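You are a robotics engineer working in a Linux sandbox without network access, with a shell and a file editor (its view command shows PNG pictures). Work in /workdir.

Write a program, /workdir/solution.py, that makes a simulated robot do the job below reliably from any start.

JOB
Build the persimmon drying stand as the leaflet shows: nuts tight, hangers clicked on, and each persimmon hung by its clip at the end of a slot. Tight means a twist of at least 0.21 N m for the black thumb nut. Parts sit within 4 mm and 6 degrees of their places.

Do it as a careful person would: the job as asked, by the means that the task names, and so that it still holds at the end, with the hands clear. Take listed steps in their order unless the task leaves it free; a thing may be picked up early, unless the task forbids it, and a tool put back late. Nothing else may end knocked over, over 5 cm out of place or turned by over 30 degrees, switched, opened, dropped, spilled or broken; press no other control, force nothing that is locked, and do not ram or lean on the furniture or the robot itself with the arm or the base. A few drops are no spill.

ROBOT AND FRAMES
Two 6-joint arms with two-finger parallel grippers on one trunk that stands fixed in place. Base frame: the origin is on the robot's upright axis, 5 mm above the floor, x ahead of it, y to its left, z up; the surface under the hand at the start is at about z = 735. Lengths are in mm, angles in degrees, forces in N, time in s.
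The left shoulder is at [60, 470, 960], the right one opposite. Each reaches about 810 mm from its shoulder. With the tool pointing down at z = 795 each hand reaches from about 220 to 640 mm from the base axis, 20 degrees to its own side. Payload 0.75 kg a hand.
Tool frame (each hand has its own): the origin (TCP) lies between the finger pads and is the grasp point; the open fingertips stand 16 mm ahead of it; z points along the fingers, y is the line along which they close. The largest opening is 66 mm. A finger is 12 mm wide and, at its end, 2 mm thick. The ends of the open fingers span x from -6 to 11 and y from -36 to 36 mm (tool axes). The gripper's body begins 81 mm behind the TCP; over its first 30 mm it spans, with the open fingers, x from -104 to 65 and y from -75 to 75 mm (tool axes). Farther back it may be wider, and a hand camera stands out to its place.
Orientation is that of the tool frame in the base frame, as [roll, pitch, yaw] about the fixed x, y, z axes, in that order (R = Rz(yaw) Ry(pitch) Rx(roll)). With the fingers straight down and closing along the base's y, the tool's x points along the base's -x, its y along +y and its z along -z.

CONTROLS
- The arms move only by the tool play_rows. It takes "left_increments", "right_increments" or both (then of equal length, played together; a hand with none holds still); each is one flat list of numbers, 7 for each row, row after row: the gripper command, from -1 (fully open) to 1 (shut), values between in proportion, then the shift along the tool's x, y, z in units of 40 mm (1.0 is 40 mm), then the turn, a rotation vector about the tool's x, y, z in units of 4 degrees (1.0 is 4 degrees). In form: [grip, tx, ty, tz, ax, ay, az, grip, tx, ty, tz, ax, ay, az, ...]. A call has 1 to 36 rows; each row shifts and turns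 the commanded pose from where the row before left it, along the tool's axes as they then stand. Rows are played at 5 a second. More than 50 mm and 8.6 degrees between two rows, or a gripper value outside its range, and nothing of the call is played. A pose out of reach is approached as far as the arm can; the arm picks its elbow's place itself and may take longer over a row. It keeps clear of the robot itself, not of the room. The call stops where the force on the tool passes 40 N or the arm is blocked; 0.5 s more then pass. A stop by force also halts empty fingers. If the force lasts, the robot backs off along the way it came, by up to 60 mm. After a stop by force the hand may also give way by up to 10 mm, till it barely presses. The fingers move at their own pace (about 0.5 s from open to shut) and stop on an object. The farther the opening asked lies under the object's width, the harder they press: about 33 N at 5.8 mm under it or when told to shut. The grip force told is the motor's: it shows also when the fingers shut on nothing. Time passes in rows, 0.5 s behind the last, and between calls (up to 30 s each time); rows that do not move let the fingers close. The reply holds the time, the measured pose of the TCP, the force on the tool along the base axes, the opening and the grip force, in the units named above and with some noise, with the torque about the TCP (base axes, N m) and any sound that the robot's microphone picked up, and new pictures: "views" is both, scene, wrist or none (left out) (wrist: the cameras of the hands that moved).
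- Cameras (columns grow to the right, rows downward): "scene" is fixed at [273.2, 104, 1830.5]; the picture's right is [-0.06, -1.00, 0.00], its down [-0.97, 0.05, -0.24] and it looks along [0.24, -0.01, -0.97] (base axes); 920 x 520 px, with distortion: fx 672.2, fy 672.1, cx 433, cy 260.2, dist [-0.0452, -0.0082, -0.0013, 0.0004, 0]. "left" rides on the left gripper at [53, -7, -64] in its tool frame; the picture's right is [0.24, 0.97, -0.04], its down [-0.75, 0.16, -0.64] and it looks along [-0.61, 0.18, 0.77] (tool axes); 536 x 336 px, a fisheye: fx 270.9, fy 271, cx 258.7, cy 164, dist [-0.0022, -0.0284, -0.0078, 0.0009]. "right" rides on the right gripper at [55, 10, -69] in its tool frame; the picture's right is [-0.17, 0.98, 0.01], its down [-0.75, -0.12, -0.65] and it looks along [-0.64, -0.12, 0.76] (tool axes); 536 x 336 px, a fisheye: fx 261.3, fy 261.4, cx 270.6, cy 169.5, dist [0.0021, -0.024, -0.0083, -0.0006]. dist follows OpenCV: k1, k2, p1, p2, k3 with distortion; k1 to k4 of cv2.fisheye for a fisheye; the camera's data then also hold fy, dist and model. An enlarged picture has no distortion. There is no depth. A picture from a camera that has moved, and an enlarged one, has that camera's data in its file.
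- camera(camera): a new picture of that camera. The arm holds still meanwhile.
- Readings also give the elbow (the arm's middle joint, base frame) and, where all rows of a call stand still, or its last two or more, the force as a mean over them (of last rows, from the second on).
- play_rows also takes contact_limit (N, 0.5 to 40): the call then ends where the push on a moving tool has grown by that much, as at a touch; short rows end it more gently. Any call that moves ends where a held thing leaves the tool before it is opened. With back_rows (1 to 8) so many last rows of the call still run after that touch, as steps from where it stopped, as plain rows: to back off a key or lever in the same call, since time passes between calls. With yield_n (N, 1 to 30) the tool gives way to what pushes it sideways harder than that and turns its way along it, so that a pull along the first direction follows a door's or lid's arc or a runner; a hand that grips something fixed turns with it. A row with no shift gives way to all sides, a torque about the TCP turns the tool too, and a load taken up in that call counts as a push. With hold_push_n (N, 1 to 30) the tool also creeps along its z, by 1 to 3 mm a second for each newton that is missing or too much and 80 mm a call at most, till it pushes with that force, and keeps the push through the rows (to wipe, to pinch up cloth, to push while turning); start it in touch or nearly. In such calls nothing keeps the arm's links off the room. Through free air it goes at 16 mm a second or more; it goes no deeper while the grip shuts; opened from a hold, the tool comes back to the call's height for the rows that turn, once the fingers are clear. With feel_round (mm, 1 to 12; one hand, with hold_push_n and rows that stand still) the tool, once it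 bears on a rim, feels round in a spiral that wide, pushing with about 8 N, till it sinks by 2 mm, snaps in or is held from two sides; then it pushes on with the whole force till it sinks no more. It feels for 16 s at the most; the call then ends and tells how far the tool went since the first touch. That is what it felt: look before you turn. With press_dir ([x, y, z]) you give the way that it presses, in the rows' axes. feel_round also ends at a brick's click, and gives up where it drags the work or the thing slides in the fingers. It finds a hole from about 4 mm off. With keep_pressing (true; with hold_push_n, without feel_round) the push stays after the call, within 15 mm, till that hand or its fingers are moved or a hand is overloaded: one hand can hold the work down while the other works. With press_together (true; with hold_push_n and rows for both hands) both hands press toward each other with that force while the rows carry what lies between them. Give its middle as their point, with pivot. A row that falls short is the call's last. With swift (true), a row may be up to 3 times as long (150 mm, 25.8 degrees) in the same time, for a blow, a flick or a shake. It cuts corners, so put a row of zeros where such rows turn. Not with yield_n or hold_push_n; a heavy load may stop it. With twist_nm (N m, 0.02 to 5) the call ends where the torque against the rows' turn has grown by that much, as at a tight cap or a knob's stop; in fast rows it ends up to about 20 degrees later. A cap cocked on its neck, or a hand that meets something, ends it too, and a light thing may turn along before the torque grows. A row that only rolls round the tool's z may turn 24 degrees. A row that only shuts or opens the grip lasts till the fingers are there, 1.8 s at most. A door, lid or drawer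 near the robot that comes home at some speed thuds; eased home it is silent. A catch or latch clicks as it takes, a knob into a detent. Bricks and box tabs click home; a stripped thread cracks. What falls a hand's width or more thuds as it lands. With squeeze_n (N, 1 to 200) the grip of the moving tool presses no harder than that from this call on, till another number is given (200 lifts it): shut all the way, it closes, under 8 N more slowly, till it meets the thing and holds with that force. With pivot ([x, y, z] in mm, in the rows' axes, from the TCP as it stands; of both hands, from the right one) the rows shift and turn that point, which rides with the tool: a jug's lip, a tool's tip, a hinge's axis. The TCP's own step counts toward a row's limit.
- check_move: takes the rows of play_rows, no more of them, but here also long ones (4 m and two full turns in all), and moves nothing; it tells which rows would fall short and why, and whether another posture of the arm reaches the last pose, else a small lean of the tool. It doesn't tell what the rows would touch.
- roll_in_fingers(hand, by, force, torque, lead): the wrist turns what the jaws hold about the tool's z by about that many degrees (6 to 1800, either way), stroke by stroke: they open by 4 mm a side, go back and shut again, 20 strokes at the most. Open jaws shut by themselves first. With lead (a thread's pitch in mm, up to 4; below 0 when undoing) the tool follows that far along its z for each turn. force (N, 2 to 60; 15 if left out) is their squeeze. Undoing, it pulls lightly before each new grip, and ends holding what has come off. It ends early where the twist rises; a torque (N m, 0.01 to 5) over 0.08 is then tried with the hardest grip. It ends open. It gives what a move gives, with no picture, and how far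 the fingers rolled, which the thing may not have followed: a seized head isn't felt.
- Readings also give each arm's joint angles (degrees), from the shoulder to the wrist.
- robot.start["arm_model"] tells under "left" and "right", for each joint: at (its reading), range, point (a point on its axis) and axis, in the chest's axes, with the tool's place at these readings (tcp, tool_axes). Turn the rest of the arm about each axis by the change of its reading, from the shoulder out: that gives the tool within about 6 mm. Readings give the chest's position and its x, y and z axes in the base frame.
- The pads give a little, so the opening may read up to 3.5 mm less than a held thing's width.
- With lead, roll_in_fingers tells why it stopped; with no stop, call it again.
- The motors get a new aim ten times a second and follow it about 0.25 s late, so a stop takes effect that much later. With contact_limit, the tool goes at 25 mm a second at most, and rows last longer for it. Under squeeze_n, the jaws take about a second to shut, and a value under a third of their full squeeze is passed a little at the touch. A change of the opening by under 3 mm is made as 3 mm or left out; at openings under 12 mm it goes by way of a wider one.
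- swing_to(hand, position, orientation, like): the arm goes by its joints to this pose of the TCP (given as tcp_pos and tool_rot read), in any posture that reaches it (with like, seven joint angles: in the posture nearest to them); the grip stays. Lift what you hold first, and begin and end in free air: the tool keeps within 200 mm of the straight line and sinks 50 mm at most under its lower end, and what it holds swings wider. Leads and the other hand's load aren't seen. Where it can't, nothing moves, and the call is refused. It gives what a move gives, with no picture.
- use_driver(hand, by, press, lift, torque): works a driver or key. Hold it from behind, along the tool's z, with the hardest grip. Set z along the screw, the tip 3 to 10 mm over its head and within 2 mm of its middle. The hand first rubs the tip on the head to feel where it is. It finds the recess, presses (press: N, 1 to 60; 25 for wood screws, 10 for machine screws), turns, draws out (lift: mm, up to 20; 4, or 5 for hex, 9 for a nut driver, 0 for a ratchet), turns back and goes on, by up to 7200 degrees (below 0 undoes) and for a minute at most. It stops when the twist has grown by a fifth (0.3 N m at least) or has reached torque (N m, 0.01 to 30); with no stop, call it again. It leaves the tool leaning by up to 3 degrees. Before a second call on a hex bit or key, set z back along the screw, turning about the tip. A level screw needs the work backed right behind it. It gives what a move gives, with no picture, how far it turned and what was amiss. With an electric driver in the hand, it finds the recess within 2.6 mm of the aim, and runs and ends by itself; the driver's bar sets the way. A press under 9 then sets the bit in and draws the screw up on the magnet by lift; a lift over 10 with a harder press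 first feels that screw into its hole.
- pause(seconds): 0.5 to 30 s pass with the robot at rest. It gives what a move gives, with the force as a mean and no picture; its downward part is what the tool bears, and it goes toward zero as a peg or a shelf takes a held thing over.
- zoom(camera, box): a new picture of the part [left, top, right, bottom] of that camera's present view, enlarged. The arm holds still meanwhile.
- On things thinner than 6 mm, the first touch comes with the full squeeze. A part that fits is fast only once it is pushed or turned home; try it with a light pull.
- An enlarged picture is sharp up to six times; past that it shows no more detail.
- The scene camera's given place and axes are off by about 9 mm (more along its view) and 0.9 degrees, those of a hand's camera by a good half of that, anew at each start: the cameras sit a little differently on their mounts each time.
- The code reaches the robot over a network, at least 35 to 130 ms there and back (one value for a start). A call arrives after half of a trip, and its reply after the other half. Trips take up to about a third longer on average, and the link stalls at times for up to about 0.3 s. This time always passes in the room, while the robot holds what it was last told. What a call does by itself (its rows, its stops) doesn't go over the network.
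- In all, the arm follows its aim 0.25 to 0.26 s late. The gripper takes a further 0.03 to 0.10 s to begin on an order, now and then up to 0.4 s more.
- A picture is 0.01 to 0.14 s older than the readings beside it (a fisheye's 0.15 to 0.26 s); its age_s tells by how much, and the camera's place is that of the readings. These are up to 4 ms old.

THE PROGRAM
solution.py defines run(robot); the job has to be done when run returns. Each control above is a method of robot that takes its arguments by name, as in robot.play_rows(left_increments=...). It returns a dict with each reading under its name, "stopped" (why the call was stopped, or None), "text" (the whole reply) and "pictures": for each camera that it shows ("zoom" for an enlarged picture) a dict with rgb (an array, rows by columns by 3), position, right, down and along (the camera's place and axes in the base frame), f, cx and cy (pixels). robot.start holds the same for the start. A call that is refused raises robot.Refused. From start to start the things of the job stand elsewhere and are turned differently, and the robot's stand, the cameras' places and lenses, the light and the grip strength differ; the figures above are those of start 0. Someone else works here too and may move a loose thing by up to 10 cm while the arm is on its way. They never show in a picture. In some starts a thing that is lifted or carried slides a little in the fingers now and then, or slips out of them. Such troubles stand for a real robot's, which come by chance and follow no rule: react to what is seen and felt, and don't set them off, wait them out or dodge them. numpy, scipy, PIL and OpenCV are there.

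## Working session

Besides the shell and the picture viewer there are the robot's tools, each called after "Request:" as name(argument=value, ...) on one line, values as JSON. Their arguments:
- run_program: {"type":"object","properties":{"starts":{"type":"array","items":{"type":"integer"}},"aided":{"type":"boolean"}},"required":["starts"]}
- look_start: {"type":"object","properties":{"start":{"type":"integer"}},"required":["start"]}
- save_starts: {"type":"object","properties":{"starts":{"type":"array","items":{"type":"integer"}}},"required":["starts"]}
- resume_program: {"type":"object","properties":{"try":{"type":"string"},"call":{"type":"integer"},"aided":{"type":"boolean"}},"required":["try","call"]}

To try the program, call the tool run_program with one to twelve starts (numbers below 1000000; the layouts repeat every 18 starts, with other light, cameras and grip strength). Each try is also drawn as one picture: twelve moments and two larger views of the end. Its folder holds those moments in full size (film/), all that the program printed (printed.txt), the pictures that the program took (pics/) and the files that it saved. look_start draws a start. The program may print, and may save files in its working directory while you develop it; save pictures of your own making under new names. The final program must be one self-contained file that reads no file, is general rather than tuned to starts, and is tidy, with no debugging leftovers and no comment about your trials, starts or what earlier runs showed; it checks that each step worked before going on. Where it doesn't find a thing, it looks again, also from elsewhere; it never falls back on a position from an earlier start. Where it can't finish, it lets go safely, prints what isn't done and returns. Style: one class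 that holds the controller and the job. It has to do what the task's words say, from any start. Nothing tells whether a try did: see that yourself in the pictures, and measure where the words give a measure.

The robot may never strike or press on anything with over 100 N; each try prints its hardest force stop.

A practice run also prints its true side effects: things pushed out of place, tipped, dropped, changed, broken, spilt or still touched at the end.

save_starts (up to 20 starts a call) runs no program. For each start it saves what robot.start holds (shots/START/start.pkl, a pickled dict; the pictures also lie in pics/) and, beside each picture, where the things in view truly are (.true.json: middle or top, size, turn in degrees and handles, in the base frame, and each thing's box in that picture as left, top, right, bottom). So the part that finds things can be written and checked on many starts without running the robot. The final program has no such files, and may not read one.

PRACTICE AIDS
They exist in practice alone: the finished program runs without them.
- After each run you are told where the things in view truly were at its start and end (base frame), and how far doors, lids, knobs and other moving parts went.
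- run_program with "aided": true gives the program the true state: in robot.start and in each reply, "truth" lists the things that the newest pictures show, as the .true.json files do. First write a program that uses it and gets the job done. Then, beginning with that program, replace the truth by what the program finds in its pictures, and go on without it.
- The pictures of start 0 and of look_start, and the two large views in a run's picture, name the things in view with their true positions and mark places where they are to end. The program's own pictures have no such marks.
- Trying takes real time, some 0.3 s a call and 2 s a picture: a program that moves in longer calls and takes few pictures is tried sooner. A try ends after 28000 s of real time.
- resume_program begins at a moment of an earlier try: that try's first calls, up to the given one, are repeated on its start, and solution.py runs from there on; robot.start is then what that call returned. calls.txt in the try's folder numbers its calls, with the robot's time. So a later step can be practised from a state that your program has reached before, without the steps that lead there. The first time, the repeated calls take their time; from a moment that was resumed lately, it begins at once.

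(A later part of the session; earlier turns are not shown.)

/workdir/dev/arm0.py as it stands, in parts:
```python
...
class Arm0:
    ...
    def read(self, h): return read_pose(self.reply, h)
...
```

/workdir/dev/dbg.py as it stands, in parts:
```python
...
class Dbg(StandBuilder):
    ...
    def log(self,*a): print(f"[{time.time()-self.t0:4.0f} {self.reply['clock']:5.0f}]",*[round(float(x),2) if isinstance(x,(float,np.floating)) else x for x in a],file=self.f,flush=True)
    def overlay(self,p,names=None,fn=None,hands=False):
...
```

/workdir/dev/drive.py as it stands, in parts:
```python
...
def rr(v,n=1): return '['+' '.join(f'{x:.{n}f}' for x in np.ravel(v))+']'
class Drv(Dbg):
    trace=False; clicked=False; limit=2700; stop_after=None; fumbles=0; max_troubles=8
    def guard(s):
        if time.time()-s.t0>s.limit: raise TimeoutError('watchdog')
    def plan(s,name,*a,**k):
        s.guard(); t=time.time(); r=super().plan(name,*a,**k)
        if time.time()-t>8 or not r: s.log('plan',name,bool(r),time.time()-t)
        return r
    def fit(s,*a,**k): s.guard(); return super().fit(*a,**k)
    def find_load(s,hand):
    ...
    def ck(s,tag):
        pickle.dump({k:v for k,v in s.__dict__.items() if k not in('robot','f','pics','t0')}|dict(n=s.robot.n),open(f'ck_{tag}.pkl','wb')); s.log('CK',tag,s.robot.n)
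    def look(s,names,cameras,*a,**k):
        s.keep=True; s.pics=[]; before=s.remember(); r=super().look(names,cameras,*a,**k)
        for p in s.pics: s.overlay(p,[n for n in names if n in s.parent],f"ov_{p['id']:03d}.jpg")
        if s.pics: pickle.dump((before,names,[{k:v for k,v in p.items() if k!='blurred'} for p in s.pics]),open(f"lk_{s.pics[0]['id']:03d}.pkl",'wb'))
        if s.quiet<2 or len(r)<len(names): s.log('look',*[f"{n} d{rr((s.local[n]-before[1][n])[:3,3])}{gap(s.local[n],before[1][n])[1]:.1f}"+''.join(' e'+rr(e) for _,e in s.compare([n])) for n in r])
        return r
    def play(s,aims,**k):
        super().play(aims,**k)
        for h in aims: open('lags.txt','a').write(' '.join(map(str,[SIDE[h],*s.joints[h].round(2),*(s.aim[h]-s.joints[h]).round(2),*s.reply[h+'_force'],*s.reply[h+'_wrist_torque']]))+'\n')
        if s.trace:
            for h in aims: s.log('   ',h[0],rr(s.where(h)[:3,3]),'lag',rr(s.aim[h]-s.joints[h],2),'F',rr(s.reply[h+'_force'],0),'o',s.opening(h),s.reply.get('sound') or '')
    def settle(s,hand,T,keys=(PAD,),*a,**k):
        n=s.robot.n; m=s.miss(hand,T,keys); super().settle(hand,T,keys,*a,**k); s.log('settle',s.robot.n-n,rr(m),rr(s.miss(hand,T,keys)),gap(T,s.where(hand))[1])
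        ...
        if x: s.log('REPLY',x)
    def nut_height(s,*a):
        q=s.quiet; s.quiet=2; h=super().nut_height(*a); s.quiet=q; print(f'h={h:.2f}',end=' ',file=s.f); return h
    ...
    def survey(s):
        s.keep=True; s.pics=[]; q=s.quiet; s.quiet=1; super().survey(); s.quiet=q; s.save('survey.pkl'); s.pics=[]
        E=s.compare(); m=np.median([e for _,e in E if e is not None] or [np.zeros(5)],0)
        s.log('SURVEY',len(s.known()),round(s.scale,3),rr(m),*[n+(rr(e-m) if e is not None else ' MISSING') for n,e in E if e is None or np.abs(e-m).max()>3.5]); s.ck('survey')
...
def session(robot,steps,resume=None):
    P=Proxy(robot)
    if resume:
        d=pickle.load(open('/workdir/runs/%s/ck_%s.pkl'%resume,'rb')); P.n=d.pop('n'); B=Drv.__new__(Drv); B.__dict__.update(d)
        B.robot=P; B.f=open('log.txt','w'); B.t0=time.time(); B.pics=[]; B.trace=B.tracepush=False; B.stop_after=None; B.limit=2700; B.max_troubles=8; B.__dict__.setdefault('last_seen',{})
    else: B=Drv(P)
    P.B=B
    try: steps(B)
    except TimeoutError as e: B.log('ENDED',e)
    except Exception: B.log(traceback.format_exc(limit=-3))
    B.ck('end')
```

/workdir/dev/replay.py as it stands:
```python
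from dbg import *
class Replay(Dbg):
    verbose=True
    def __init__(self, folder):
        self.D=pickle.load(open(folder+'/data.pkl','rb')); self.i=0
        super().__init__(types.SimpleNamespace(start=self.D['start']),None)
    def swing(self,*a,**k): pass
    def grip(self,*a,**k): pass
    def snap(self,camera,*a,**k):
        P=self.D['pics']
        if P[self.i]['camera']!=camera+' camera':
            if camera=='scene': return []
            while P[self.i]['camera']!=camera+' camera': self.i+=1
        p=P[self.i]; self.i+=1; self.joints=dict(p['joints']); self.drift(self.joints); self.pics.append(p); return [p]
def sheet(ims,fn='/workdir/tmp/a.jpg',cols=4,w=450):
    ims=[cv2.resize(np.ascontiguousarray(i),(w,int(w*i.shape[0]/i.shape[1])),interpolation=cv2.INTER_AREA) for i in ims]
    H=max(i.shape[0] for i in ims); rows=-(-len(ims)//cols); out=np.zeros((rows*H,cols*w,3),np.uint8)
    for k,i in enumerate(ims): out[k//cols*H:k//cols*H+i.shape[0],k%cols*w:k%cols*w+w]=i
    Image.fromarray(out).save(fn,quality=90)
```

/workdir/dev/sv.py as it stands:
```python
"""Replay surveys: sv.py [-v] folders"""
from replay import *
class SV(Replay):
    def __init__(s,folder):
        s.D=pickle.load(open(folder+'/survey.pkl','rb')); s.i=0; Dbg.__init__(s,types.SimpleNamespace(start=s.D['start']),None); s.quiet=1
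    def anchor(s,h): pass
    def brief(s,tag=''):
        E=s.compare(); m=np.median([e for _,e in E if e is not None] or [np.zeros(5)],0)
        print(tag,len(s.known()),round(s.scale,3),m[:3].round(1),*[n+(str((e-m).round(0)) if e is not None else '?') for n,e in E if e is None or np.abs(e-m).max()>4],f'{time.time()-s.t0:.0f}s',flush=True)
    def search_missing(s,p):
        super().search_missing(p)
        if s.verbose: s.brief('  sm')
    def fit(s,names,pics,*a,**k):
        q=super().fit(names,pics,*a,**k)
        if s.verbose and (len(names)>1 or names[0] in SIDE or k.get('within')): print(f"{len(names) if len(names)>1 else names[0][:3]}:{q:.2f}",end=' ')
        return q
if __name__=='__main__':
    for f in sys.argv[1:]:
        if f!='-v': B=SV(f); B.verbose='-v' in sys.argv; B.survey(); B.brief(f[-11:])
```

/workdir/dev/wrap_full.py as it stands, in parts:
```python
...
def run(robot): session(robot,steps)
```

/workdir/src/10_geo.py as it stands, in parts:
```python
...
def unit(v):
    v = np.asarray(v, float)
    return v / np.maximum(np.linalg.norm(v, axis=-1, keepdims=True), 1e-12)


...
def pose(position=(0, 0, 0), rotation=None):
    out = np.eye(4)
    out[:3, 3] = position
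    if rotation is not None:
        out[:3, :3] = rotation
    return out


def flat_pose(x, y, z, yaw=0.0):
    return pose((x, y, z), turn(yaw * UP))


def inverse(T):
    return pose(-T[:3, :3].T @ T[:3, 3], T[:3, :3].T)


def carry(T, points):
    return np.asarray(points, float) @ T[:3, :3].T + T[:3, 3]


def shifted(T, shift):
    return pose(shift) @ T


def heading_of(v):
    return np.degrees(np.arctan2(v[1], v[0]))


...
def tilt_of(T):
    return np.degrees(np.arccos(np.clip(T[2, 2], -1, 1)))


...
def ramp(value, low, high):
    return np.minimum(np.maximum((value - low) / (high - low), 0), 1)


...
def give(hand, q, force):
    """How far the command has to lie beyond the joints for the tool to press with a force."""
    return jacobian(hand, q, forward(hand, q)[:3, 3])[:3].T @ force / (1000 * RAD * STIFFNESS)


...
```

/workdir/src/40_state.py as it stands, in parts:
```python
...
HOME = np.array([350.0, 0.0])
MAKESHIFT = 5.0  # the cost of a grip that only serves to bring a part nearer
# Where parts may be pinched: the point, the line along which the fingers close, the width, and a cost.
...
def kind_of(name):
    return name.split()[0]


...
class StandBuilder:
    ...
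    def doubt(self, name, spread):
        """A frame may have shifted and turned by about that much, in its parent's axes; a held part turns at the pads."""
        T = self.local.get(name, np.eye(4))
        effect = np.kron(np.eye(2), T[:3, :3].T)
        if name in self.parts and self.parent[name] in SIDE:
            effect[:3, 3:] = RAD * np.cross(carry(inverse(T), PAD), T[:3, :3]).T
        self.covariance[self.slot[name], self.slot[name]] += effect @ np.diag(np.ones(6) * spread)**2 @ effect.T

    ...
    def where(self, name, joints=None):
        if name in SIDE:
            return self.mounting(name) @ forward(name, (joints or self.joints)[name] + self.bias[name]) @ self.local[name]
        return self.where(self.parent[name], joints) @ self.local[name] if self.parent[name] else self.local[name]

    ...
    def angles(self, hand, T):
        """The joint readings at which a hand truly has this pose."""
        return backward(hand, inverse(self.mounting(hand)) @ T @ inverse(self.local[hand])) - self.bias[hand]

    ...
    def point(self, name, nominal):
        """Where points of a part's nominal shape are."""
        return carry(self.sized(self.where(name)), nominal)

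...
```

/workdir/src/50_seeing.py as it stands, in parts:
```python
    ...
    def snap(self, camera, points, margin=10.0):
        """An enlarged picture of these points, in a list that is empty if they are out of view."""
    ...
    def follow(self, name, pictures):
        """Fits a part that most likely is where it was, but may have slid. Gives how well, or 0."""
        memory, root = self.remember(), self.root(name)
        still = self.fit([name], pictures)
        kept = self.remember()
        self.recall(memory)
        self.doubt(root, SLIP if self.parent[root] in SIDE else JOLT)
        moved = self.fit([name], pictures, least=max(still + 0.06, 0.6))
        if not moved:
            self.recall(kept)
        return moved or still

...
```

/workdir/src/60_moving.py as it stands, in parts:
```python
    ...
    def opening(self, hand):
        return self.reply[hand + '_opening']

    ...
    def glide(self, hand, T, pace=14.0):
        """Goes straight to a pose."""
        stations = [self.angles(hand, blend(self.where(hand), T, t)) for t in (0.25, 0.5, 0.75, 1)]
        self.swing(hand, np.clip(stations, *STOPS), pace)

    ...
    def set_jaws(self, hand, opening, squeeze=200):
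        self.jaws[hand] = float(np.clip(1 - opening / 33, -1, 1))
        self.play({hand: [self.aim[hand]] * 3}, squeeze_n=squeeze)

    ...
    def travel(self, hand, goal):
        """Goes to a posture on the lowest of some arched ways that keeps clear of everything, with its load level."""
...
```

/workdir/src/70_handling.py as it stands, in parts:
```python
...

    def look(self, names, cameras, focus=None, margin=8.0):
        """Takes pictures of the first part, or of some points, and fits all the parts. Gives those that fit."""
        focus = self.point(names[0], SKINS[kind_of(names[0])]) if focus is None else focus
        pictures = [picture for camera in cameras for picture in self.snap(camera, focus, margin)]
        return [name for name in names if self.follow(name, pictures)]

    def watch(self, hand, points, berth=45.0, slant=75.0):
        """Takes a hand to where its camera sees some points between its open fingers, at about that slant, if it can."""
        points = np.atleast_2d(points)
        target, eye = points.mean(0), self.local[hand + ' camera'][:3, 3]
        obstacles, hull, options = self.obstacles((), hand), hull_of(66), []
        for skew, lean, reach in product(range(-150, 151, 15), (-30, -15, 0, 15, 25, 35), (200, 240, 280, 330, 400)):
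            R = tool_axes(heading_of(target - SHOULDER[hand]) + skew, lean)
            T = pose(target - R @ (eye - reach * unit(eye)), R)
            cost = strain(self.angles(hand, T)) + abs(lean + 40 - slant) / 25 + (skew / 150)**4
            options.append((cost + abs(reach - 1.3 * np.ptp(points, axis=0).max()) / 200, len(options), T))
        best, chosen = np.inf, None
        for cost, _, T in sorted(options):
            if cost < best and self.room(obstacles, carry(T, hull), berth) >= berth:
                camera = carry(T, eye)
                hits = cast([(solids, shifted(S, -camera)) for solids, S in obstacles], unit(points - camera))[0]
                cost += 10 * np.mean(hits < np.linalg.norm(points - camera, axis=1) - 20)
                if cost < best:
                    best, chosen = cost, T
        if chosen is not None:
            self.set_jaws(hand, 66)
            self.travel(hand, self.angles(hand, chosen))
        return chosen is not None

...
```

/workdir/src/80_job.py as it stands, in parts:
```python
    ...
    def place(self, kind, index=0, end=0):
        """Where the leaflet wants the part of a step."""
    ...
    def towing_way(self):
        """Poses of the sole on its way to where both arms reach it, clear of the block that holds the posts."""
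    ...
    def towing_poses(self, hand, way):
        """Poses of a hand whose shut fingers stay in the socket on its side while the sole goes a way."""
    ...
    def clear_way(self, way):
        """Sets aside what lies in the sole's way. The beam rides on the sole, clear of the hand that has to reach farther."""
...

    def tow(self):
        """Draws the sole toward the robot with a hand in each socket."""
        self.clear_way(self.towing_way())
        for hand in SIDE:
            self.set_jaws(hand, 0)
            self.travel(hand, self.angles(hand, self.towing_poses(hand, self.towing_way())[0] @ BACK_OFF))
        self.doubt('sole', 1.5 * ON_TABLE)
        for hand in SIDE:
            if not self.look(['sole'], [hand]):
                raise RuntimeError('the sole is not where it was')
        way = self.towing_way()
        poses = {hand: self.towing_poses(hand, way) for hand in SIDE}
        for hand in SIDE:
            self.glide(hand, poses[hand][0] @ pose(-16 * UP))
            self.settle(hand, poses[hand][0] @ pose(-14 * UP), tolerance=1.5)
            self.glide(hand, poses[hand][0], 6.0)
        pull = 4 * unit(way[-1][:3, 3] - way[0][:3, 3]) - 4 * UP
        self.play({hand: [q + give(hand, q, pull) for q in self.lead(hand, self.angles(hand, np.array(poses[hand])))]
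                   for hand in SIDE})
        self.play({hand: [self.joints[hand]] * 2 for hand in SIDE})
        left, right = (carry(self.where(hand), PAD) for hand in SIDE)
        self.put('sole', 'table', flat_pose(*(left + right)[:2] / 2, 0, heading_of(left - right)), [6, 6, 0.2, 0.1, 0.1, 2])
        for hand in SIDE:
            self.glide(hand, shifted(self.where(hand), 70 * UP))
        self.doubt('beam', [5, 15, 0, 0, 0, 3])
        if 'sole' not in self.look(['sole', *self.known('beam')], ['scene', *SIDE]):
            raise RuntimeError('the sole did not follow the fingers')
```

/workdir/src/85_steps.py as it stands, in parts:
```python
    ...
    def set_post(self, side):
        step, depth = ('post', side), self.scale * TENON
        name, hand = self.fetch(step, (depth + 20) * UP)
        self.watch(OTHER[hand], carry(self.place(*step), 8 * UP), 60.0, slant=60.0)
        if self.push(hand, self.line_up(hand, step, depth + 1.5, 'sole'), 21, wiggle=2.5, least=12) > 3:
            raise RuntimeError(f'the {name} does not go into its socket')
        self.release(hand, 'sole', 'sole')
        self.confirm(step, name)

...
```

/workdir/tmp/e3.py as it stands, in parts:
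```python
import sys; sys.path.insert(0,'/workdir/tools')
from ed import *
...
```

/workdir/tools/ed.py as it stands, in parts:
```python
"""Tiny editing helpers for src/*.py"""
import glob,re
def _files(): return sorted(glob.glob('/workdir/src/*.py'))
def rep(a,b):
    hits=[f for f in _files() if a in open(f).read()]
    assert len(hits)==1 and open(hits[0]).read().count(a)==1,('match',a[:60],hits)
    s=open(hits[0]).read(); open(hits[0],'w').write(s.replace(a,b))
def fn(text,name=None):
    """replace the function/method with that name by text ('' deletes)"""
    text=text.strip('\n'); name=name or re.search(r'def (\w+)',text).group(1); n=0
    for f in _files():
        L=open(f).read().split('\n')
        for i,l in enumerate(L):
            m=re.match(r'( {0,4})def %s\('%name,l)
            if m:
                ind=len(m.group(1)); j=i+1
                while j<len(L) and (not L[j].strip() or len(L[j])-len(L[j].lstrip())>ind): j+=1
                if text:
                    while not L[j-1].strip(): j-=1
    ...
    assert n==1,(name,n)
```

View /workdir/tmp/a.jpg

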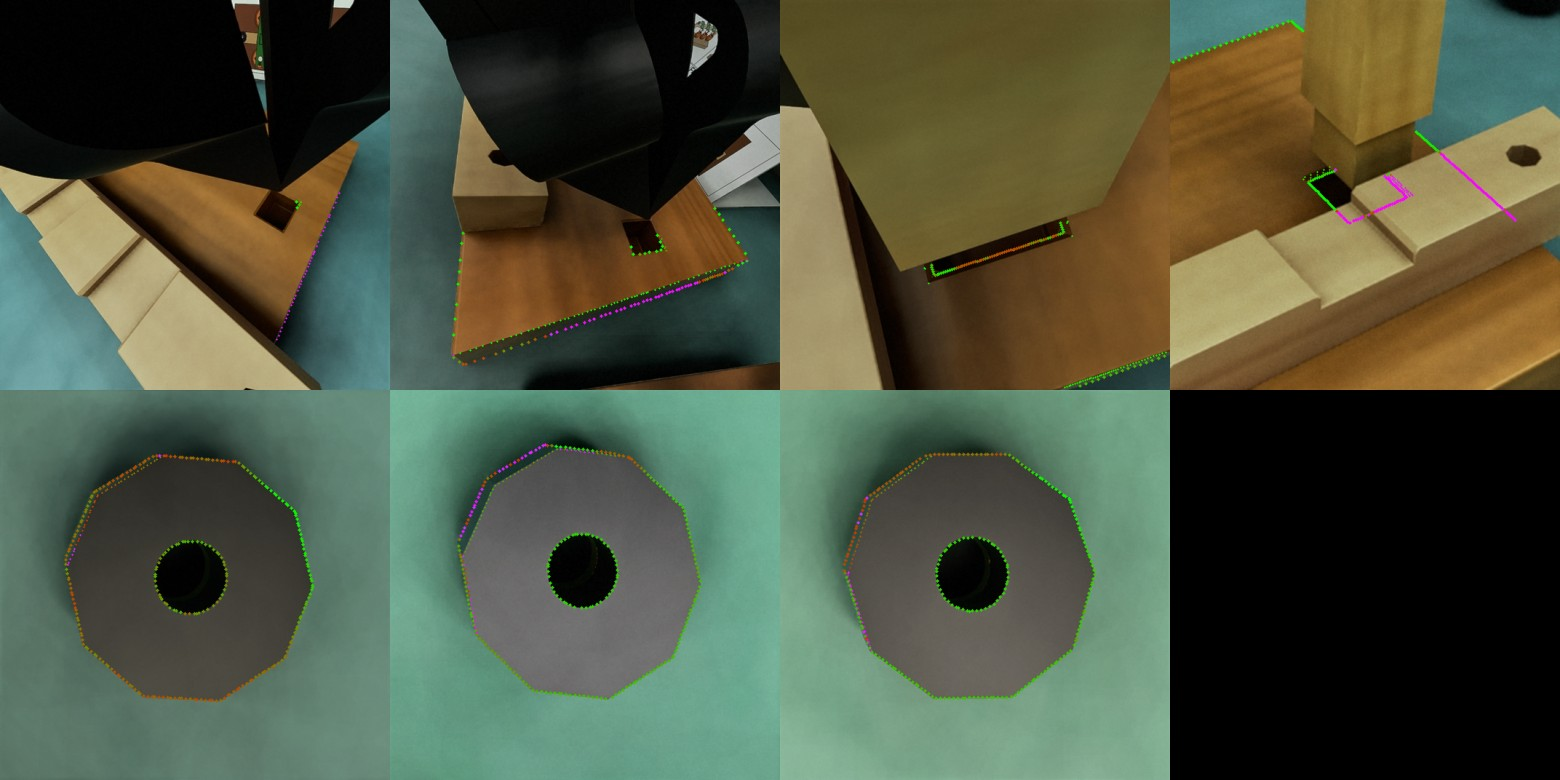

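```bash
cd /workdir; cat > tmp/e4.py <<'EOF'
import sys; sys.path.insert(0,'/workdir/tools')
from ed import *
rep('''        still = self.fit([name], pictures)
        kept''','''        still = self.fit([name], pictures, least=0.45)
        if still > 0.86:
            return still
        kept''')
fn('''
    def look(self, names, cameras, focus=None, margin=8.0):
        """Takes pictures of the first part, or of some points, and fits all the parts. Gives those that fit.

        Where the first one doesn't, the other cameras are asked too.
        """
        focus = self.point(names[0], SKINS[kind_of(names[0])]) if focus is None else focus
        pictures, seen = [], False
        for group in (cameras, [camera for camera in (*SIDE, 'scene') if camera not in cameras]):
            if group and not seen:
                pictures += [picture for camera in group for picture in self.snap(camera, focus, margin)]
                seen = self.follow(names[0], pictures) > 0
        return names[:seen] + [name for name in names[1:] if self.follow(name, pictures)]
''')
fn('''
    def tow(self):
        """Draws the sole toward the robot with a hand in each socket."""
        self.clear_way(self.towing_way())
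        for hand in SIDE:
            self.set_jaws(hand, 0)
            self.travel(hand, self.angles(hand, self.towing_poses(hand, self.towing_way())[0] @ pose(-75 * UP)))
        self.doubt('sole', 1.5 * ON_TABLE)
        if not self.look(['sole'], [*SIDE, 'scene']):
            raise RuntimeError('the sole is not where it was')
        way = self.towing_way()
        poses = {hand: self.towing_poses(hand, way) for hand in SIDE}
        for hand in SIDE:
            self.glide(hand, poses[hand][0] @ pose(-16 * UP))
            self.settle(hand, poses[hand][0] @ pose(-14 * UP), tolerance=1.5)
            self.glide(hand, poses[hand][0], 6.0)
        pull, aims = 5 * unit(way[-1][:3, 3] - way[0][:3, 3]), {}
        for hand in SIDE:
            path = self.lead(hand, self.angles(hand, np.array(poses[hand])))[1:]
            aims[hand] = [q + give(hand, q, pull - (3 + 8 * ramp(tilt_of(T), 165, 145)) * UP) for q, T in zip(path, poses[hand])]
        for stretch in np.split(np.arange(len(way)), [1, 4, 7, 11, 17]):
            self.play({hand: [aims[hand][i] for i in stretch] for hand in SIDE})
            left, right = (carry(self.where(hand), (3, 0, TIP)) for hand in SIDE)
            hooked = max(left[2], right[2]) < self.point('sole', SOLE_TOP * UP)[2] - 1
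            if not hooked:
                break
        self.put('sole', 'table', flat_pose(*(left + right)[:2] / 2, 0, heading_of(left - right)), [8, 6, 0.2, 0.1, 0.1, 3])
        self.play({hand: [self.joints[hand]] * 2 for hand in SIDE})
        for hand in SIDE:
            self.glide(hand, shifted(self.where(hand), 70 * UP))
        if self.parent['beam'] == 'sole':
            slide = BEAM_SLIDE * (way[0] - self.where('sole'))[:3, 3]
            self.put('beam', 'sole', inverse(self.where('sole')) @ shifted(self.where('beam'), slide), [6, 9, 0.3, 0.1, 0.1, 3])
        if len(self.look(['sole', 'beam'], [*SIDE, 'scene'])) < 2 or not hooked:
            raise RuntimeError('the sole or the beam did not follow the fingers')
''')
rep("MAKESHIFT = 5.0","BEAM_SLIDE = 0.11  # the share of the sole's way by which the beam that rides on it stays behind\nMAKESHIFT = 5.0")
rep("    def watch(self, hand, points, berth=45.0, slant=75.0):","    def watch(self, hand, points, berth=45.0, slant=75.0):")
rep("self.watch(OTHER[hand], carry(self.place(*step), 8 * UP), 60.0, slant=60.0)","self.watch(OTHER[hand], carry(self.place(*step), list(product((-11, 11), (-11, 11), [0]))), 60.0, slant=60.0)")
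EOF
python3 tmp/e4.py; python3 - <<'EOF'
s=open('/workdir/dev/drive.py').read()
s=s.replace("""        for p in s.pics: s.overlay(p,[n for n in names if n in s.parent],f"ov_{p['id']:03d}.jpg")\n""","")
s=s.replace("if time.time()-t>8 or not r:","if time.time()-t>15:")
s=s.replace("    def nut_height(","""    def tow(s):
        try: super().tow()
        finally: s.trace=False
    def lead(s,hand,path):
        if len(path)==30 and s.jaws[hand]>.99 and s.opening(hand)<3 and s.where(hand)[2,3]<790: s.trace=True; s.log('TOW',hand,180-tilt_of(s.where(hand)),'top',s.point('sole',SOLE_TOP*UP)[2])
        return super().lead(hand,path)
    def nut_height(""")
s=s.replace("s.log('   ',h[0],rr(s.where(h)[:3,3])","s.log('   ',h[0],rr(carry(s.where(h),(3,0,TIP)))")
s=s.replace("    B.ck('end')","    B.log('CPU',round(time.process_time()),'MB',__import__('resource').getrusage(0).ru_maxrss//1024); B.ck('end')")
open('/workdir/dev/drive.py','w').write(s)
EOF
cd dev; cat > t35.py <<'EOF'
from sv import *
import cProfile,pstats,resource
print(resource.getrusage(0).ru_maxrss//1024)
B=SV('../runs/032_start4'); B.verbose=False; print(resource.getrusage(0).ru_maxrss//1024)
cProfile.run('B.survey()','/tmp/prof'); B.brief(); print(resource.getrusage(0).ru_maxrss//1024)
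pstats.Stats('/tmp/prof').sort_stats('cumtime').print_stats(16)
EOF
python3 t35.py | cut -c1-130 | grep -v "^$"; rm -rf ../runs/0[012]*_start*/pics ../runs/035_start{7,13,14,15}
```

```text
88
115
 16 0.951 [-1.1 -0.6 -1.1] 59s
312
Mon Jan  4 17:59:53 2027    /tmp/prof
         38721648 function calls (38145191 primitive calls) in 59.062 seconds
   Ordered by: cumulative time
   List reduced from 311 to 16 due to restriction <16>
   ncalls  tottime  percall  cumtime  percall filename:lineno(function)
        1    0.000    0.000   59.062   59.062 {built-in method builtins.exec}
        1    0.000    0.000   59.062   59.062 <string>:1(<module>)
        1    0.001    0.001   59.062   59.062 core.py:889(survey)
      114    0.001    0.000   39.161    0.344 /workdir/dev/sv.py:13(fit)
      114    0.006    0.000   39.159    0.344 /workdir/dev/dbg.py:53(fit)
      114    0.709    0.006   39.153    0.343 core.py:729(fit)
        2    0.000    0.000   38.431   19.216 /workdir/dev/sv.py:10(search_missing)
        2    0.000    0.000   38.431   19.216 core.py:912(search_missing)
        8    0.000    0.000   38.430    4.804 /workdir/dev/dbg.py:57(search)
        8    0.011    0.001   38.430    4.804 core.py:850(search)
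     8048    0.825    0.000   34.336    0.004 core.py:704(measure)
    17481    5.850    0.000   29.769    0.002 core.py:383(outline)
        1    0.000    0.000   26.352   26.352 core.py:919(sort_out)
        8    0.695    0.087   19.743    2.468 core.py:796(candidates)
    17557    8.275    0.000   16.633    0.001 core.py:286(cast)
  1063824    6.333    0.000    6.333    0.000 {method 'reduce' of 'numpy.ufunc' objects}
```

```bash
cd /workdir; sed -i 's/limit=2700/limit=3300/g' dev/drive.py; python3 -c "import solution"
```

```text
(no output)
```

Request:
run_program(starts=[1,3,7,11,13,14,15,17], aided=true)

```text
start 1: the program ran to its end; ended at 150 s after 59 calls; force stops 0; side effects: none; picture: runs/036_start1/film.png
truly, at the start (base frame, mm): drying stand sole middle [597.0, 47.0, 752.0], turned -93.0 degrees; notched beam middle [392.0, 54.0, 750.0], turned -84.0 degrees; stand post middle [560.0, -195.0, 825.0], turned 85.0 degrees; stand post middle [626.0, -200.0, 825.0], turned 171.0 degrees; peeled persimmon middle [371.0, 282.0, 778.0], turned -107.0 degrees; peeled persimmon middle [532.0, 279.0, 778.0], turned -73.0 degrees; peeled persimmon middle [606.0, 302.0, 778.0], turned -103.0 degrees; peeled persimmon middle [408.0, 408.0, 778.0], turned -122.0 degrees; peeled persimmon middle [495.0, 400.0, 778.0], turned -104.0 degrees; peeled persimmon middle [659.0, 390.0, 778.0], turned -113.0 degrees; black thumb nut middle [343.0, -75.0, 747.0], turned -73.0 degrees; black thumb nut middle [326.0, -169.0, 747.0], turned -64.0 degrees; green fruit hanger middle [378.0, -294.0, 756.0], turned 5.0 degrees; green fruit hanger middle [493.0, -296.0, 756.0], turned 6.0 degrees; green fruit hanger middle [698.0, -363.0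, 756.0], turned 16.0 degrees; post block middle [593.0, -197.0, 752.0], turned -95.0 degrees
truly, at the end (base frame, mm): drying stand sole middle [597.0, 47.0, 752.0], turned -93.0 degrees; notched beam middle [392.0, 54.0, 750.0], turned -84.0 degrees; stand post middle [560.0, -195.0, 825.0], turned 85.0 degrees; stand post middle [626.0, -200.0, 825.0], turned 171.0 degrees; peeled persimmon middle [371.0, 282.0, 778.0], turned -107.0 degrees; peeled persimmon middle [532.0, 279.0, 778.0], turned -73.0 degrees; peeled persimmon middle [606.0, 302.0, 778.0], turned -103.0 degrees; peeled persimmon middle [408.0, 408.0, 778.0], turned -122.0 degrees; peeled persimmon middle [495.0, 400.0, 778.0], turned -104.0 degrees; peeled persimmon middle [659.0, 390.0, 778.0], turned -113.0 degrees; black thumb nut middle [343.0, -75.0, 747.0], turned -73.0 degrees; black thumb nut middle [326.0, -169.0, 747.0], turned -64.0 degrees; green fruit hanger middle [378.0, -294.0, 756.0], turned 5.0 degrees; green fruit hanger middle [493.0, -296.0, 756.0], turned 6.0 degrees; green fruit hanger middle [698.0, -363.0, 756.0], turned 16.0 degrees; post block middle [593.0, -197.0, 752.0], turned -95.0 degrees

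start 3: the program ran to its end; ended at 134 s after 59 calls; force stops 0; side effects: none; picture: runs/036_start3/film.png
truly, at the start (base frame, mm): drying stand sole middle [596.0, -65.0, 754.0], turned -108.0 degrees; notched beam middle [375.0, -30.0, 752.0], turned -121.0 degrees; stand post middle [494.0, -320.0, 822.0], turned 75.0 degrees; stand post middle [553.0, -336.0, 822.0], turned 161.0 degrees; peeled persimmon middle [373.0, 181.0, 778.0], turned -103.0 degrees; peeled persimmon middle [482.0, 175.0, 778.0], turned -71.0 degrees; peeled persimmon middle [671.0, 149.0, 778.0], turned -94.0 degrees; peeled persimmon middle [496.0, 302.0, 778.0], turned -142.0 degrees; peeled persimmon middle [576.0, 272.0, 778.0], turned -69.0 degrees; peeled persimmon middle [702.0, 250.0, 778.0], turned -95.0 degrees; black thumb nut middle [426.0, -266.0, 749.0], turned -99.0 degrees; black thumb nut middle [299.0, -298.0, 749.0], turned -129.0 degrees; green fruit hanger middle [370.0, -451.0, 757.0], turned 24.0 degrees; green fruit hanger middle [455.0, -444.0, 757.0], turned 6.0 degrees; green fruit hanger middle [572.0, -494.0, 757.0], turned 37.0 degrees; post block middle [524.0, -328.0, 754.0], turned -105.0 degrees
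truly, at the end (base frame, mm): drying stand sole middle [596.0, -65.0, 754.0], turned -108.0 degrees; notched beam middle [375.0, -30.0, 752.0], turned -121.0 degrees; stand post middle [494.0, -320.0, 822.0], turned 75.0 degrees; stand post middle [553.0, -336.0, 822.0], turned 161.0 degrees; peeled persimmon middle [373.0, 181.0, 778.0], turned -103.0 degrees; peeled persimmon middle [482.0, 175.0, 778.0], turned -71.0 degrees; peeled persimmon middle [671.0, 149.0, 778.0], turned -94.0 degrees; peeled persimmon middle [496.0, 302.0, 778.0], turned -142.0 degrees; peeled persimmon middle [576.0, 272.0, 778.0], turned -69.0 degrees; peeled persimmon middle [702.0, 250.0, 778.0], turned -95.0 degrees; black thumb nut middle [426.0, -266.0, 749.0], turned -99.0 degrees; black thumb nut middle [299.0, -298.0, 749.0], turned -129.0 degrees; green fruit hanger middle [370.0, -451.0, 757.0], turned 24.0 degrees; green fruit hanger middle [455.0, -444.0, 757.0], turned 6.0 degrees; green fruit hanger middle [572.0, -494.0, 757.0], turned 37.0 degrees

start 7: the program ran to its end; ended at 151 s after 61 calls; force stops 0; side effects: none; picture: runs/036_start7/film.png
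truly, at the start (base frame, mm): drying stand sole middle [573.0, -14.0, 747.0], turned -95.0 degrees; notched beam middle [425.0, 7.0, 745.0], turned -99.0 degrees; stand post middle [509.0, -242.0, 820.0], turned 77.0 degrees; stand post middle [575.0, -256.0, 820.0], turned -99.0 degrees; peeled persimmon middle [345.0, 175.0, 773.0], turned -118.0 degrees; peeled persimmon middle [504.0, 230.0, 773.0], turned -112.0 degrees; peeled persimmon middle [639.0, 201.0, 773.0], turned -126.0 degrees; peeled persimmon middle [379.0, 349.0, 773.0], turned -55.0 degrees; peeled persimmon middle [509.0, 326.0, 773.0], turned -79.0 degrees; peeled persimmon middle [602.0, 345.0, 773.0], turned -108.0 degrees; black thumb nut middle [370.0, -193.0, 741.0], turned -60.0 degrees; black thumb nut middle [377.0, -296.0, 741.0], turned -118.0 degrees; green fruit hanger middle [452.0, -395.0, 750.0], turned -20.0 degrees; green fruit hanger middle [544.0, -384.0, 750.0], turned 6.0 degrees; green fruit hanger middle [685.0, -411.0, 750.0], turned 11.0 degrees; post block middle [542.0, -249.0, 747.0], turned -103.0 degrees
truly, at the end (base frame, mm): drying stand sole middle [573.0, -14.0, 747.0], turned -95.0 degrees; notched beam middle [425.0, 7.0, 745.0], turned -99.0 degrees; stand post middle [509.0, -242.0, 820.0], turned 77.0 degrees; stand post middle [575.0, -256.0, 820.0], turned -99.0 degrees; peeled persimmon middle [345.0, 175.0, 773.0], turned -118.0 degrees; peeled persimmon middle [504.0, 230.0, 773.0], turned -112.0 degrees; peeled persimmon middle [639.0, 201.0, 773.0], turned -126.0 degrees; peeled persimmon middle [379.0, 349.0, 773.0], turned -55.0 degrees; peeled persimmon middle [509.0, 326.0, 773.0], turned -79.0 degrees; peeled persimmon middle [602.0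, 345.0, 773.0], turned -108.0 degrees; black thumb nut middle [370.0, -193.0, 741.0], turned -60.0 degrees; black thumb nut middle [377.0, -296.0, 741.0], turned -118.0 degrees; green fruit hanger middle [452.0, -395.0, 750.0], turned -20.0 degrees; green fruit hanger middle [544.0, -384.0, 750.0], turned 6.0 degrees; green fruit hanger middle [685.0, -411.0, 750.0], turned 11.0 degrees; post block middle [542.0, -249.0, 747.0], turned -103.0 degrees

start 11: the program ran to its end; ended at 143 s after 59 calls; force stops 0; side effects: none; picture: runs/036_start11/film.png
truly, at the start (base frame, mm): drying stand sole middle [586.0, -63.0, 757.0], turned -99.0 degrees; notched beam middle [432.0, -67.0, 755.0], turned -109.0 degrees; stand post middle [514.0, -300.0, 833.0], turned 75.0 degrees; stand post middle [580.0, -318.0, 833.0], turned -19.0 degrees; peeled persimmon middle [468.0, 181.0, 784.0], turned -81.0 degrees; peeled persimmon middle [546.0, 175.0, 784.0], turned -113.0 degrees; peeled persimmon middle [645.0, 155.0, 784.0], turned -115.0 degrees; peeled persimmon middle [469.0, 267.0, 784.0], turned -80.0 degrees; peeled persimmon middle [569.0, 269.0, 784.0], turned -95.0 degrees; peeled persimmon middle [693.0, 280.0, 784.0], turned -84.0 degrees; black thumb nut middle [321.0, -179.0, 751.0], turned -103.0 degrees; black thumb nut middle [370.0, -271.0, 751.0], turned -93.0 degrees; green fruit hanger middle [401.0, -475.0, 761.0], turned 9.0 degrees; green fruit hanger middle [510.0, -457.0, 761.0], turned 11.0 degrees; green fruit hanger middle [597.0, -479.0, 761.0], turned 8.0 degrees; post block middle [547.0, -309.0, 757.0], turned -105.0 degrees
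truly, at the end (base frame, mm): drying stand sole middle [586.0, -63.0, 757.0], turned -99.0 degrees; notched beam middle [432.0, -67.0, 755.0], turned -109.0 degrees; stand post middle [514.0, -300.0, 833.0], turned 75.0 degrees; stand post middle [580.0, -318.0, 833.0], turned -19.0 degrees; peeled persimmon middle [468.0, 181.0, 784.0], turned -81.0 degrees; peeled persimmon middle [546.0, 175.0, 784.0], turned -113.0 degrees; peeled persimmon middle [645.0, 155.0, 784.0], turned -115.0 degrees; peeled persimmon middle [469.0, 267.0, 784.0], turned -80.0 degrees; peeled persimmon middle [569.0, 269.0, 784.0], turned -95.0 degrees; peeled persimmon middle [693.0, 280.0, 784.0], turned -84.0 degrees; black thumb nut middle [321.0, -179.0, 751.0], turned -103.0 degrees; black thumb nut middle [370.0, -271.0, 751.0], turned -93.0 degrees; green fruit hanger middle [401.0, -475.0, 761.0], turned 9.0 degrees; green fruit hanger middle [510.0, -457.0, 761.0], turned 11.0 degrees; green fruit hanger middle [597.0, -479.0, 761.0], turned 8.0 degrees; post block middle [547.0, -309.0, 757.0], turned -105.0 degrees

start 13: the program ran to its end; ended at 149 s after 59 calls; force stops 0; side effects: none; picture: runs/036_start13/film.png
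truly, at the start (base frame, mm): drying stand sole middle [578.0, 43.0, 761.0], turned -76.0 degrees; notched beam middle [415.0, 16.0, 759.0], turned -86.0 degrees; stand post middle [539.0, -197.0, 833.0], turned 89.0 degrees; stand post middle [605.0, -197.0, 833.0], turned 89.0 degrees; peeled persimmon middle [349.0, 239.0, 787.0], turned -87.0 degrees; peeled persimmon middle [516.0, 293.0, 787.0], turned -92.0 degrees; peeled persimmon middle [662.0, 245.0, 787.0], turned -85.0 degrees; peeled persimmon middle [348.0, 315.0, 787.0], turned -124.0 degrees; peeled persimmon middle [478.0, 387.0, 787.0], turned -74.0 degrees; peeled persimmon middle [608.0, 373.0, 787.0], turned -53.0 degrees; black thumb nut middle [362.0, -185.0, 756.0], turned -119.0 degrees; black thumb nut middle [468.0, -199.0, 756.0], turned -93.0 degrees; green fruit hanger middle [348.0, -375.0, 764.0], turned -33.0 degrees; green fruit hanger middle [679.0, -362.0, 764.0], turned 17.0 degrees; green fruit hanger middle [478.0, -377.0, 764.0], turned -4.0 degrees; post block middle [572.0, -197.0, 761.0], turned -91.0 degrees
truly, at the end (base frame, mm): drying stand sole middle [578.0, 43.0, 761.0], turned -76.0 degrees; notched beam middle [415.0, 16.0, 759.0], turned -86.0 degrees; stand post middle [539.0, -197.0, 833.0], turned 89.0 degrees; stand post middle [605.0, -197.0, 833.0], turned 89.0 degrees; peeled persimmon middle [349.0, 239.0, 787.0], turned -87.0 degrees; peeled persimmon middle [516.0, 293.0, 787.0], turned -92.0 degrees; peeled persimmon middle [662.0, 245.0, 787.0], turned -85.0 degrees; peeled persimmon middle [348.0, 315.0, 787.0], turned -124.0 degrees; peeled persimmon middle [478.0, 387.0, 787.0], turned -74.0 degrees; peeled persimmon middle [608.0,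 373.0, 787.0], turned -53.0 degrees; black thumb nut middle [362.0, -185.0, 756.0], turned -119.0 degrees; black thumb nut middle [468.0, -199.0, 756.0], turned -93.0 degrees; green fruit hanger middle [348.0, -375.0, 764.0], turned -33.0 degrees; green fruit hanger middle [679.0, -362.0, 764.0], turned 17.0 degrees; green fruit hanger middle [478.0, -377.0, 764.0], turned -4.0 degrees

start 14: the program ran to its end; ended at 149 s after 59 calls; force stops 0; side effects: none; picture: runs/036_start14/film.png
truly, at the start (base frame, mm): drying stand sole middle [529.0, 162.0, 757.0], turned -80.0 degrees; notched beam middle [401.0, 111.0, 755.0], turned -76.0 degrees; stand post middle [546.0, -66.0, 830.0], turned 101.0 degrees; stand post middle [611.0, -53.0, 830.0], turned 101.0 degrees; peeled persimmon middle [336.0, 349.0, 783.0], turned -76.0 degrees; peeled persimmon middle [421.0, 370.0, 783.0], turned -81.0 degrees; peeled persimmon middle [559.0, 394.0, 783.0], turned -83.0 degrees; peeled persimmon middle [250.0, 386.0, 783.0], turned -77.0 degrees; peeled persimmon middle [391.0, 460.0, 783.0], turned -85.0 degrees; peeled persimmon middle [637.0, 482.0, 783.0], turned -84.0 degrees; black thumb nut middle [455.0, -112.0, 752.0], turned -28.0 degrees; black thumb nut middle [352.0, -115.0, 752.0], turned -59.0 degrees; green fruit hanger middle [452.0, -284.0, 760.0], turned -26.0 degrees; green fruit hanger middle [572.0, -229.0, 760.0], turned 20.0 degrees; green fruit hanger middle [643.0, -248.0, 760.0], turned 28.0 degrees; post block middle [579.0, -60.0, 757.0], turned -79.0 degrees
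truly, at the end (base frame, mm): drying stand sole middle [529.0, 162.0, 757.0], turned -80.0 degrees; notched beam middle [401.0, 111.0, 755.0], turned -76.0 degrees; stand post middle [546.0, -66.0, 830.0], turned 101.0 degrees; stand post middle [611.0, -53.0, 830.0], turned 101.0 degrees; peeled persimmon middle [336.0, 349.0, 783.0], turned -76.0 degrees; peeled persimmon middle [421.0, 370.0, 783.0], turned -81.0 degrees; peeled persimmon middle [559.0, 394.0, 783.0], turned -83.0 degrees; peeled persimmon middle [250.0, 386.0, 783.0], turned -77.0 degrees; peeled persimmon middle [391.0, 460.0, 783.0], turned -85.0 degrees; peeled persimmon middle [637.0, 482.0, 783.0], turned -84.0 degrees; black thumb nut middle [455.0, -112.0, 752.0], turned -28.0 degrees; black thumb nut middle [352.0, -115.0, 752.0], turned -59.0 degrees; green fruit hanger middle [452.0, -284.0, 760.0], turned -26.0 degrees; green fruit hanger middle [572.0, -229.0, 760.0], turned 20.0 degrees; green fruit hanger middle [643.0, -248.0, 760.0], turned 28.0 degrees; post block middle [579.0, -60.0, 757.0], turned -79.0 degrees

start 15: the program ran to its end; ended at 139 s after 59 calls; force stops 0; side effects: none; picture: runs/036_start15/film.png
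truly, at the start (base frame, mm): drying stand sole middle [591.0, 102.0, 746.0], turned -95.0 degrees; notched beam middle [446.0, 111.0, 744.0], turned -84.0 degrees; stand post middle [543.0, -181.0, 811.0], turned 87.0 degrees; stand post middle [602.0, -184.0, 811.0], turned 87.0 degrees; peeled persimmon middle [319.0, 213.0, 769.0], turned -79.0 degrees; peeled persimmon middle [528.0, 311.0, 769.0], turned -97.0 degrees; peeled persimmon middle [599.0, 300.0, 769.0], turned -102.0 degrees; peeled persimmon middle [306.0, 367.0, 769.0], turned -103.0 degrees; peeled persimmon middle [508.0, 388.0, 769.0], turned -89.0 degrees; peeled persimmon middle [612.0, 443.0, 769.0], turned -104.0 degrees; black thumb nut middle [373.0, -106.0, 741.0], turned -58.0 degrees; black thumb nut middle [433.0, -122.0, 741.0], turned -66.0 degrees; green fruit hanger middle [475.0, -366.0, 749.0], turned -14.0 degrees; green fruit hanger middle [584.0, -354.0, 749.0], turned 32.0 degrees; green fruit hanger middle [737.0, -210.0, 749.0], turned 19.0 degrees; post block middle [572.0, -183.0, 746.0], turned -93.0 degrees
truly, at the end (base frame, mm): drying stand sole middle [591.0, 102.0, 746.0], turned -95.0 degrees; notched beam middle [446.0, 111.0, 744.0], turned -84.0 degrees; stand post middle [543.0, -181.0, 811.0], turned 87.0 degrees; stand post middle [602.0, -184.0, 811.0], turned 87.0 degrees; peeled persimmon middle [319.0, 213.0, 769.0], turned -79.0 degrees; peeled persimmon middle [528.0, 311.0, 769.0], turned -97.0 degrees; peeled persimmon middle [599.0, 300.0, 769.0], turned -102.0 degrees; peeled persimmon middle [306.0, 367.0, 769.0], turned -103.0 degrees; peeled persimmon middle [508.0, 388.0, 769.0], turned -89.0 degrees; peeled persimmon middle [612.0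, 443.0, 769.0], turned -104.0 degrees; black thumb nut middle [373.0, -106.0, 741.0], turned -58.0 degrees; black thumb nut middle [433.0, -122.0, 741.0], turned -66.0 degrees; green fruit hanger middle [475.0, -366.0, 749.0], turned -14.0 degrees; green fruit hanger middle [584.0, -354.0, 749.0], turned 32.0 degrees; green fruit hanger middle [737.0, -210.0, 749.0], turned 19.0 degrees; post block middle [572.0, -183.0, 746.0], turned -93.0 degrees

start 17: the program ran to its end; ended at 149 s after 59 calls; force stops 0; side effects: none; picture: runs/036_start17/film.png
truly, at the start (base frame, mm): drying stand sole middle [596.0, 95.0, 746.0], turned -83.0 degrees; notched beam middle [456.0, 32.0, 744.0], turned -84.0 degrees; stand post middle [578.0, -150.0, 821.0], turned 91.0 degrees; stand post middle [645.0, -155.0, 821.0], turned -3.0 degrees; peeled persimmon middle [343.0, 255.0, 773.0], turned -107.0 degrees; peeled persimmon middle [479.0, 320.0, 773.0], turned -92.0 degrees; peeled persimmon middle [617.0, 329.0, 773.0], turned -122.0 degrees; peeled persimmon middle [386.0, 367.0, 773.0], turned -110.0 degrees; peeled persimmon middle [494.0, 452.0, 773.0], turned -90.0 degrees; peeled persimmon middle [595.0, 420.0, 773.0], turned -101.0 degrees; black thumb nut middle [338.0, -48.0, 741.0], turned -75.0 degrees; black thumb nut middle [398.0, -97.0, 741.0], turned -62.0 degrees; green fruit hanger middle [477.0, -343.0, 750.0], turned 2.0 degrees; green fruit hanger middle [562.0, -294.0, 750.0], turned -15.0 degrees; green fruit hanger middle [689.0, -282.0, 750.0], turned -7.0 degrees; post block middle [612.0, -152.0, 746.0], turned -93.0 degrees
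truly, at the end (base frame, mm): drying stand sole middle [596.0, 95.0, 746.0], turned -83.0 degrees; notched beam middle [456.0, 32.0, 744.0], turned -84.0 degrees; stand post middle [578.0, -150.0, 821.0], turned 91.0 degrees; stand post middle [645.0, -155.0, 821.0], turned -3.0 degrees; peeled persimmon middle [343.0, 255.0, 773.0], turned -107.0 degrees; peeled persimmon middle [479.0, 320.0, 773.0], turned -92.0 degrees; peeled persimmon middle [617.0, 329.0, 773.0], turned -122.0 degrees; peeled persimmon middle [386.0, 367.0, 773.0], turned -110.0 degrees; peeled persimmon middle [494.0, 452.0, 773.0], turned -90.0 degrees; peeled persimmon middle [595.0, 420.0, 773.0], turned -101.0 degrees; black thumb nut middle [338.0, -48.0, 741.0], turned -75.0 degrees; black thumb nut middle [398.0, -97.0, 741.0], turned -62.0 degrees; green fruit hanger middle [477.0, -343.0, 750.0], turned 2.0 degrees; green fruit hanger middle [562.0, -294.0, 750.0], turned -15.0 degrees; green fruit hanger middle [689.0, -282.0, 750.0], turned -7.0 degrees; post block middle [612.0, -152.0, 746.0], turned -93.0 degrees
```

```bash
cd /workdir; tools/sum 036; grep -h CPU runs/036*/log.txt
```

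```text
== 036_start1 last: CK survey  [ 279   149]
  File "core.py", line 1271, in grasp
  File "/workdir/dev/drive.py", line 28, in look
  File "core.py", line 1179, in look
TypeError: slice indices must be integers or None or have an __index__ method
== 036_start11 last: CK survey  [ 274   143]
  File "core.py", line 1271, in grasp
  File "/workdir/dev/drive.py", line 28, in look
  File "core.py", line 1179, in look
TypeError: slice indices must be integers or None or have an __index__ method
== 036_start13 last: CK survey  [ 295   148]
  File "core.py", line 1271, in grasp
  File "/workdir/dev/drive.py", line 28, in look
  File "core.py", line 1179, in look
TypeError: slice indices must be integers or None or have an __index__ method
== 036_start14 last: CK survey  [ 289   148]
  File "core.py", line 1271, in grasp
  File "/workdir/dev/drive.py", line 28, in look
  File "core.py", line 1179, in look
TypeError: slice indices must be integers or None or have an __index__ method
== 036_start15 last: CK survey  [ 256   138]
  File "core.py", line 1271, in grasp
  File "/workdir/dev/drive.py", line 28, in look
  File "core.py", line 1179, in look
TypeError: slice indices must be integers or None or have an __index__ method
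== 036_start17 last: CK survey  [ 286   148]
  File "core.py", line 1271, in grasp
  File "/workdir/dev/drive.py", line 28, in look
  File "core.py", line 1179, in look
TypeError: slice indices must be integers or None or have an __index__ method
== 036_start3 last: CK survey  [ 253   134]
  File "core.py", line 1271, in grasp
  File "/workdir/dev/drive.py", line 28, in look
  File "core.py", line 1179, in look
TypeError: slice indices must be integers or None or have an __index__ method
== 036_start7 last: CK survey  [ 301   151]
  File "core.py", line 1271, in grasp
  File "/workdir/dev/drive.py", line 28, in look
  File "core.py", line 1179, in look
TypeError: slice indices must be integers or None or have an __index__ method
[ 279   149] CPU 60 MB 326
[ 274   143] CPU 59 MB 329
[ 295   148] CPU 64 MB 335
[ 289   148] CPU 61 MB 324
[ 256   138] CPU 51 MB 341
[ 286   148] CPU 60 MB 323
[ 253   134] CPU 48 MB 334
[ 301   151] CPU 76 MB 308
```

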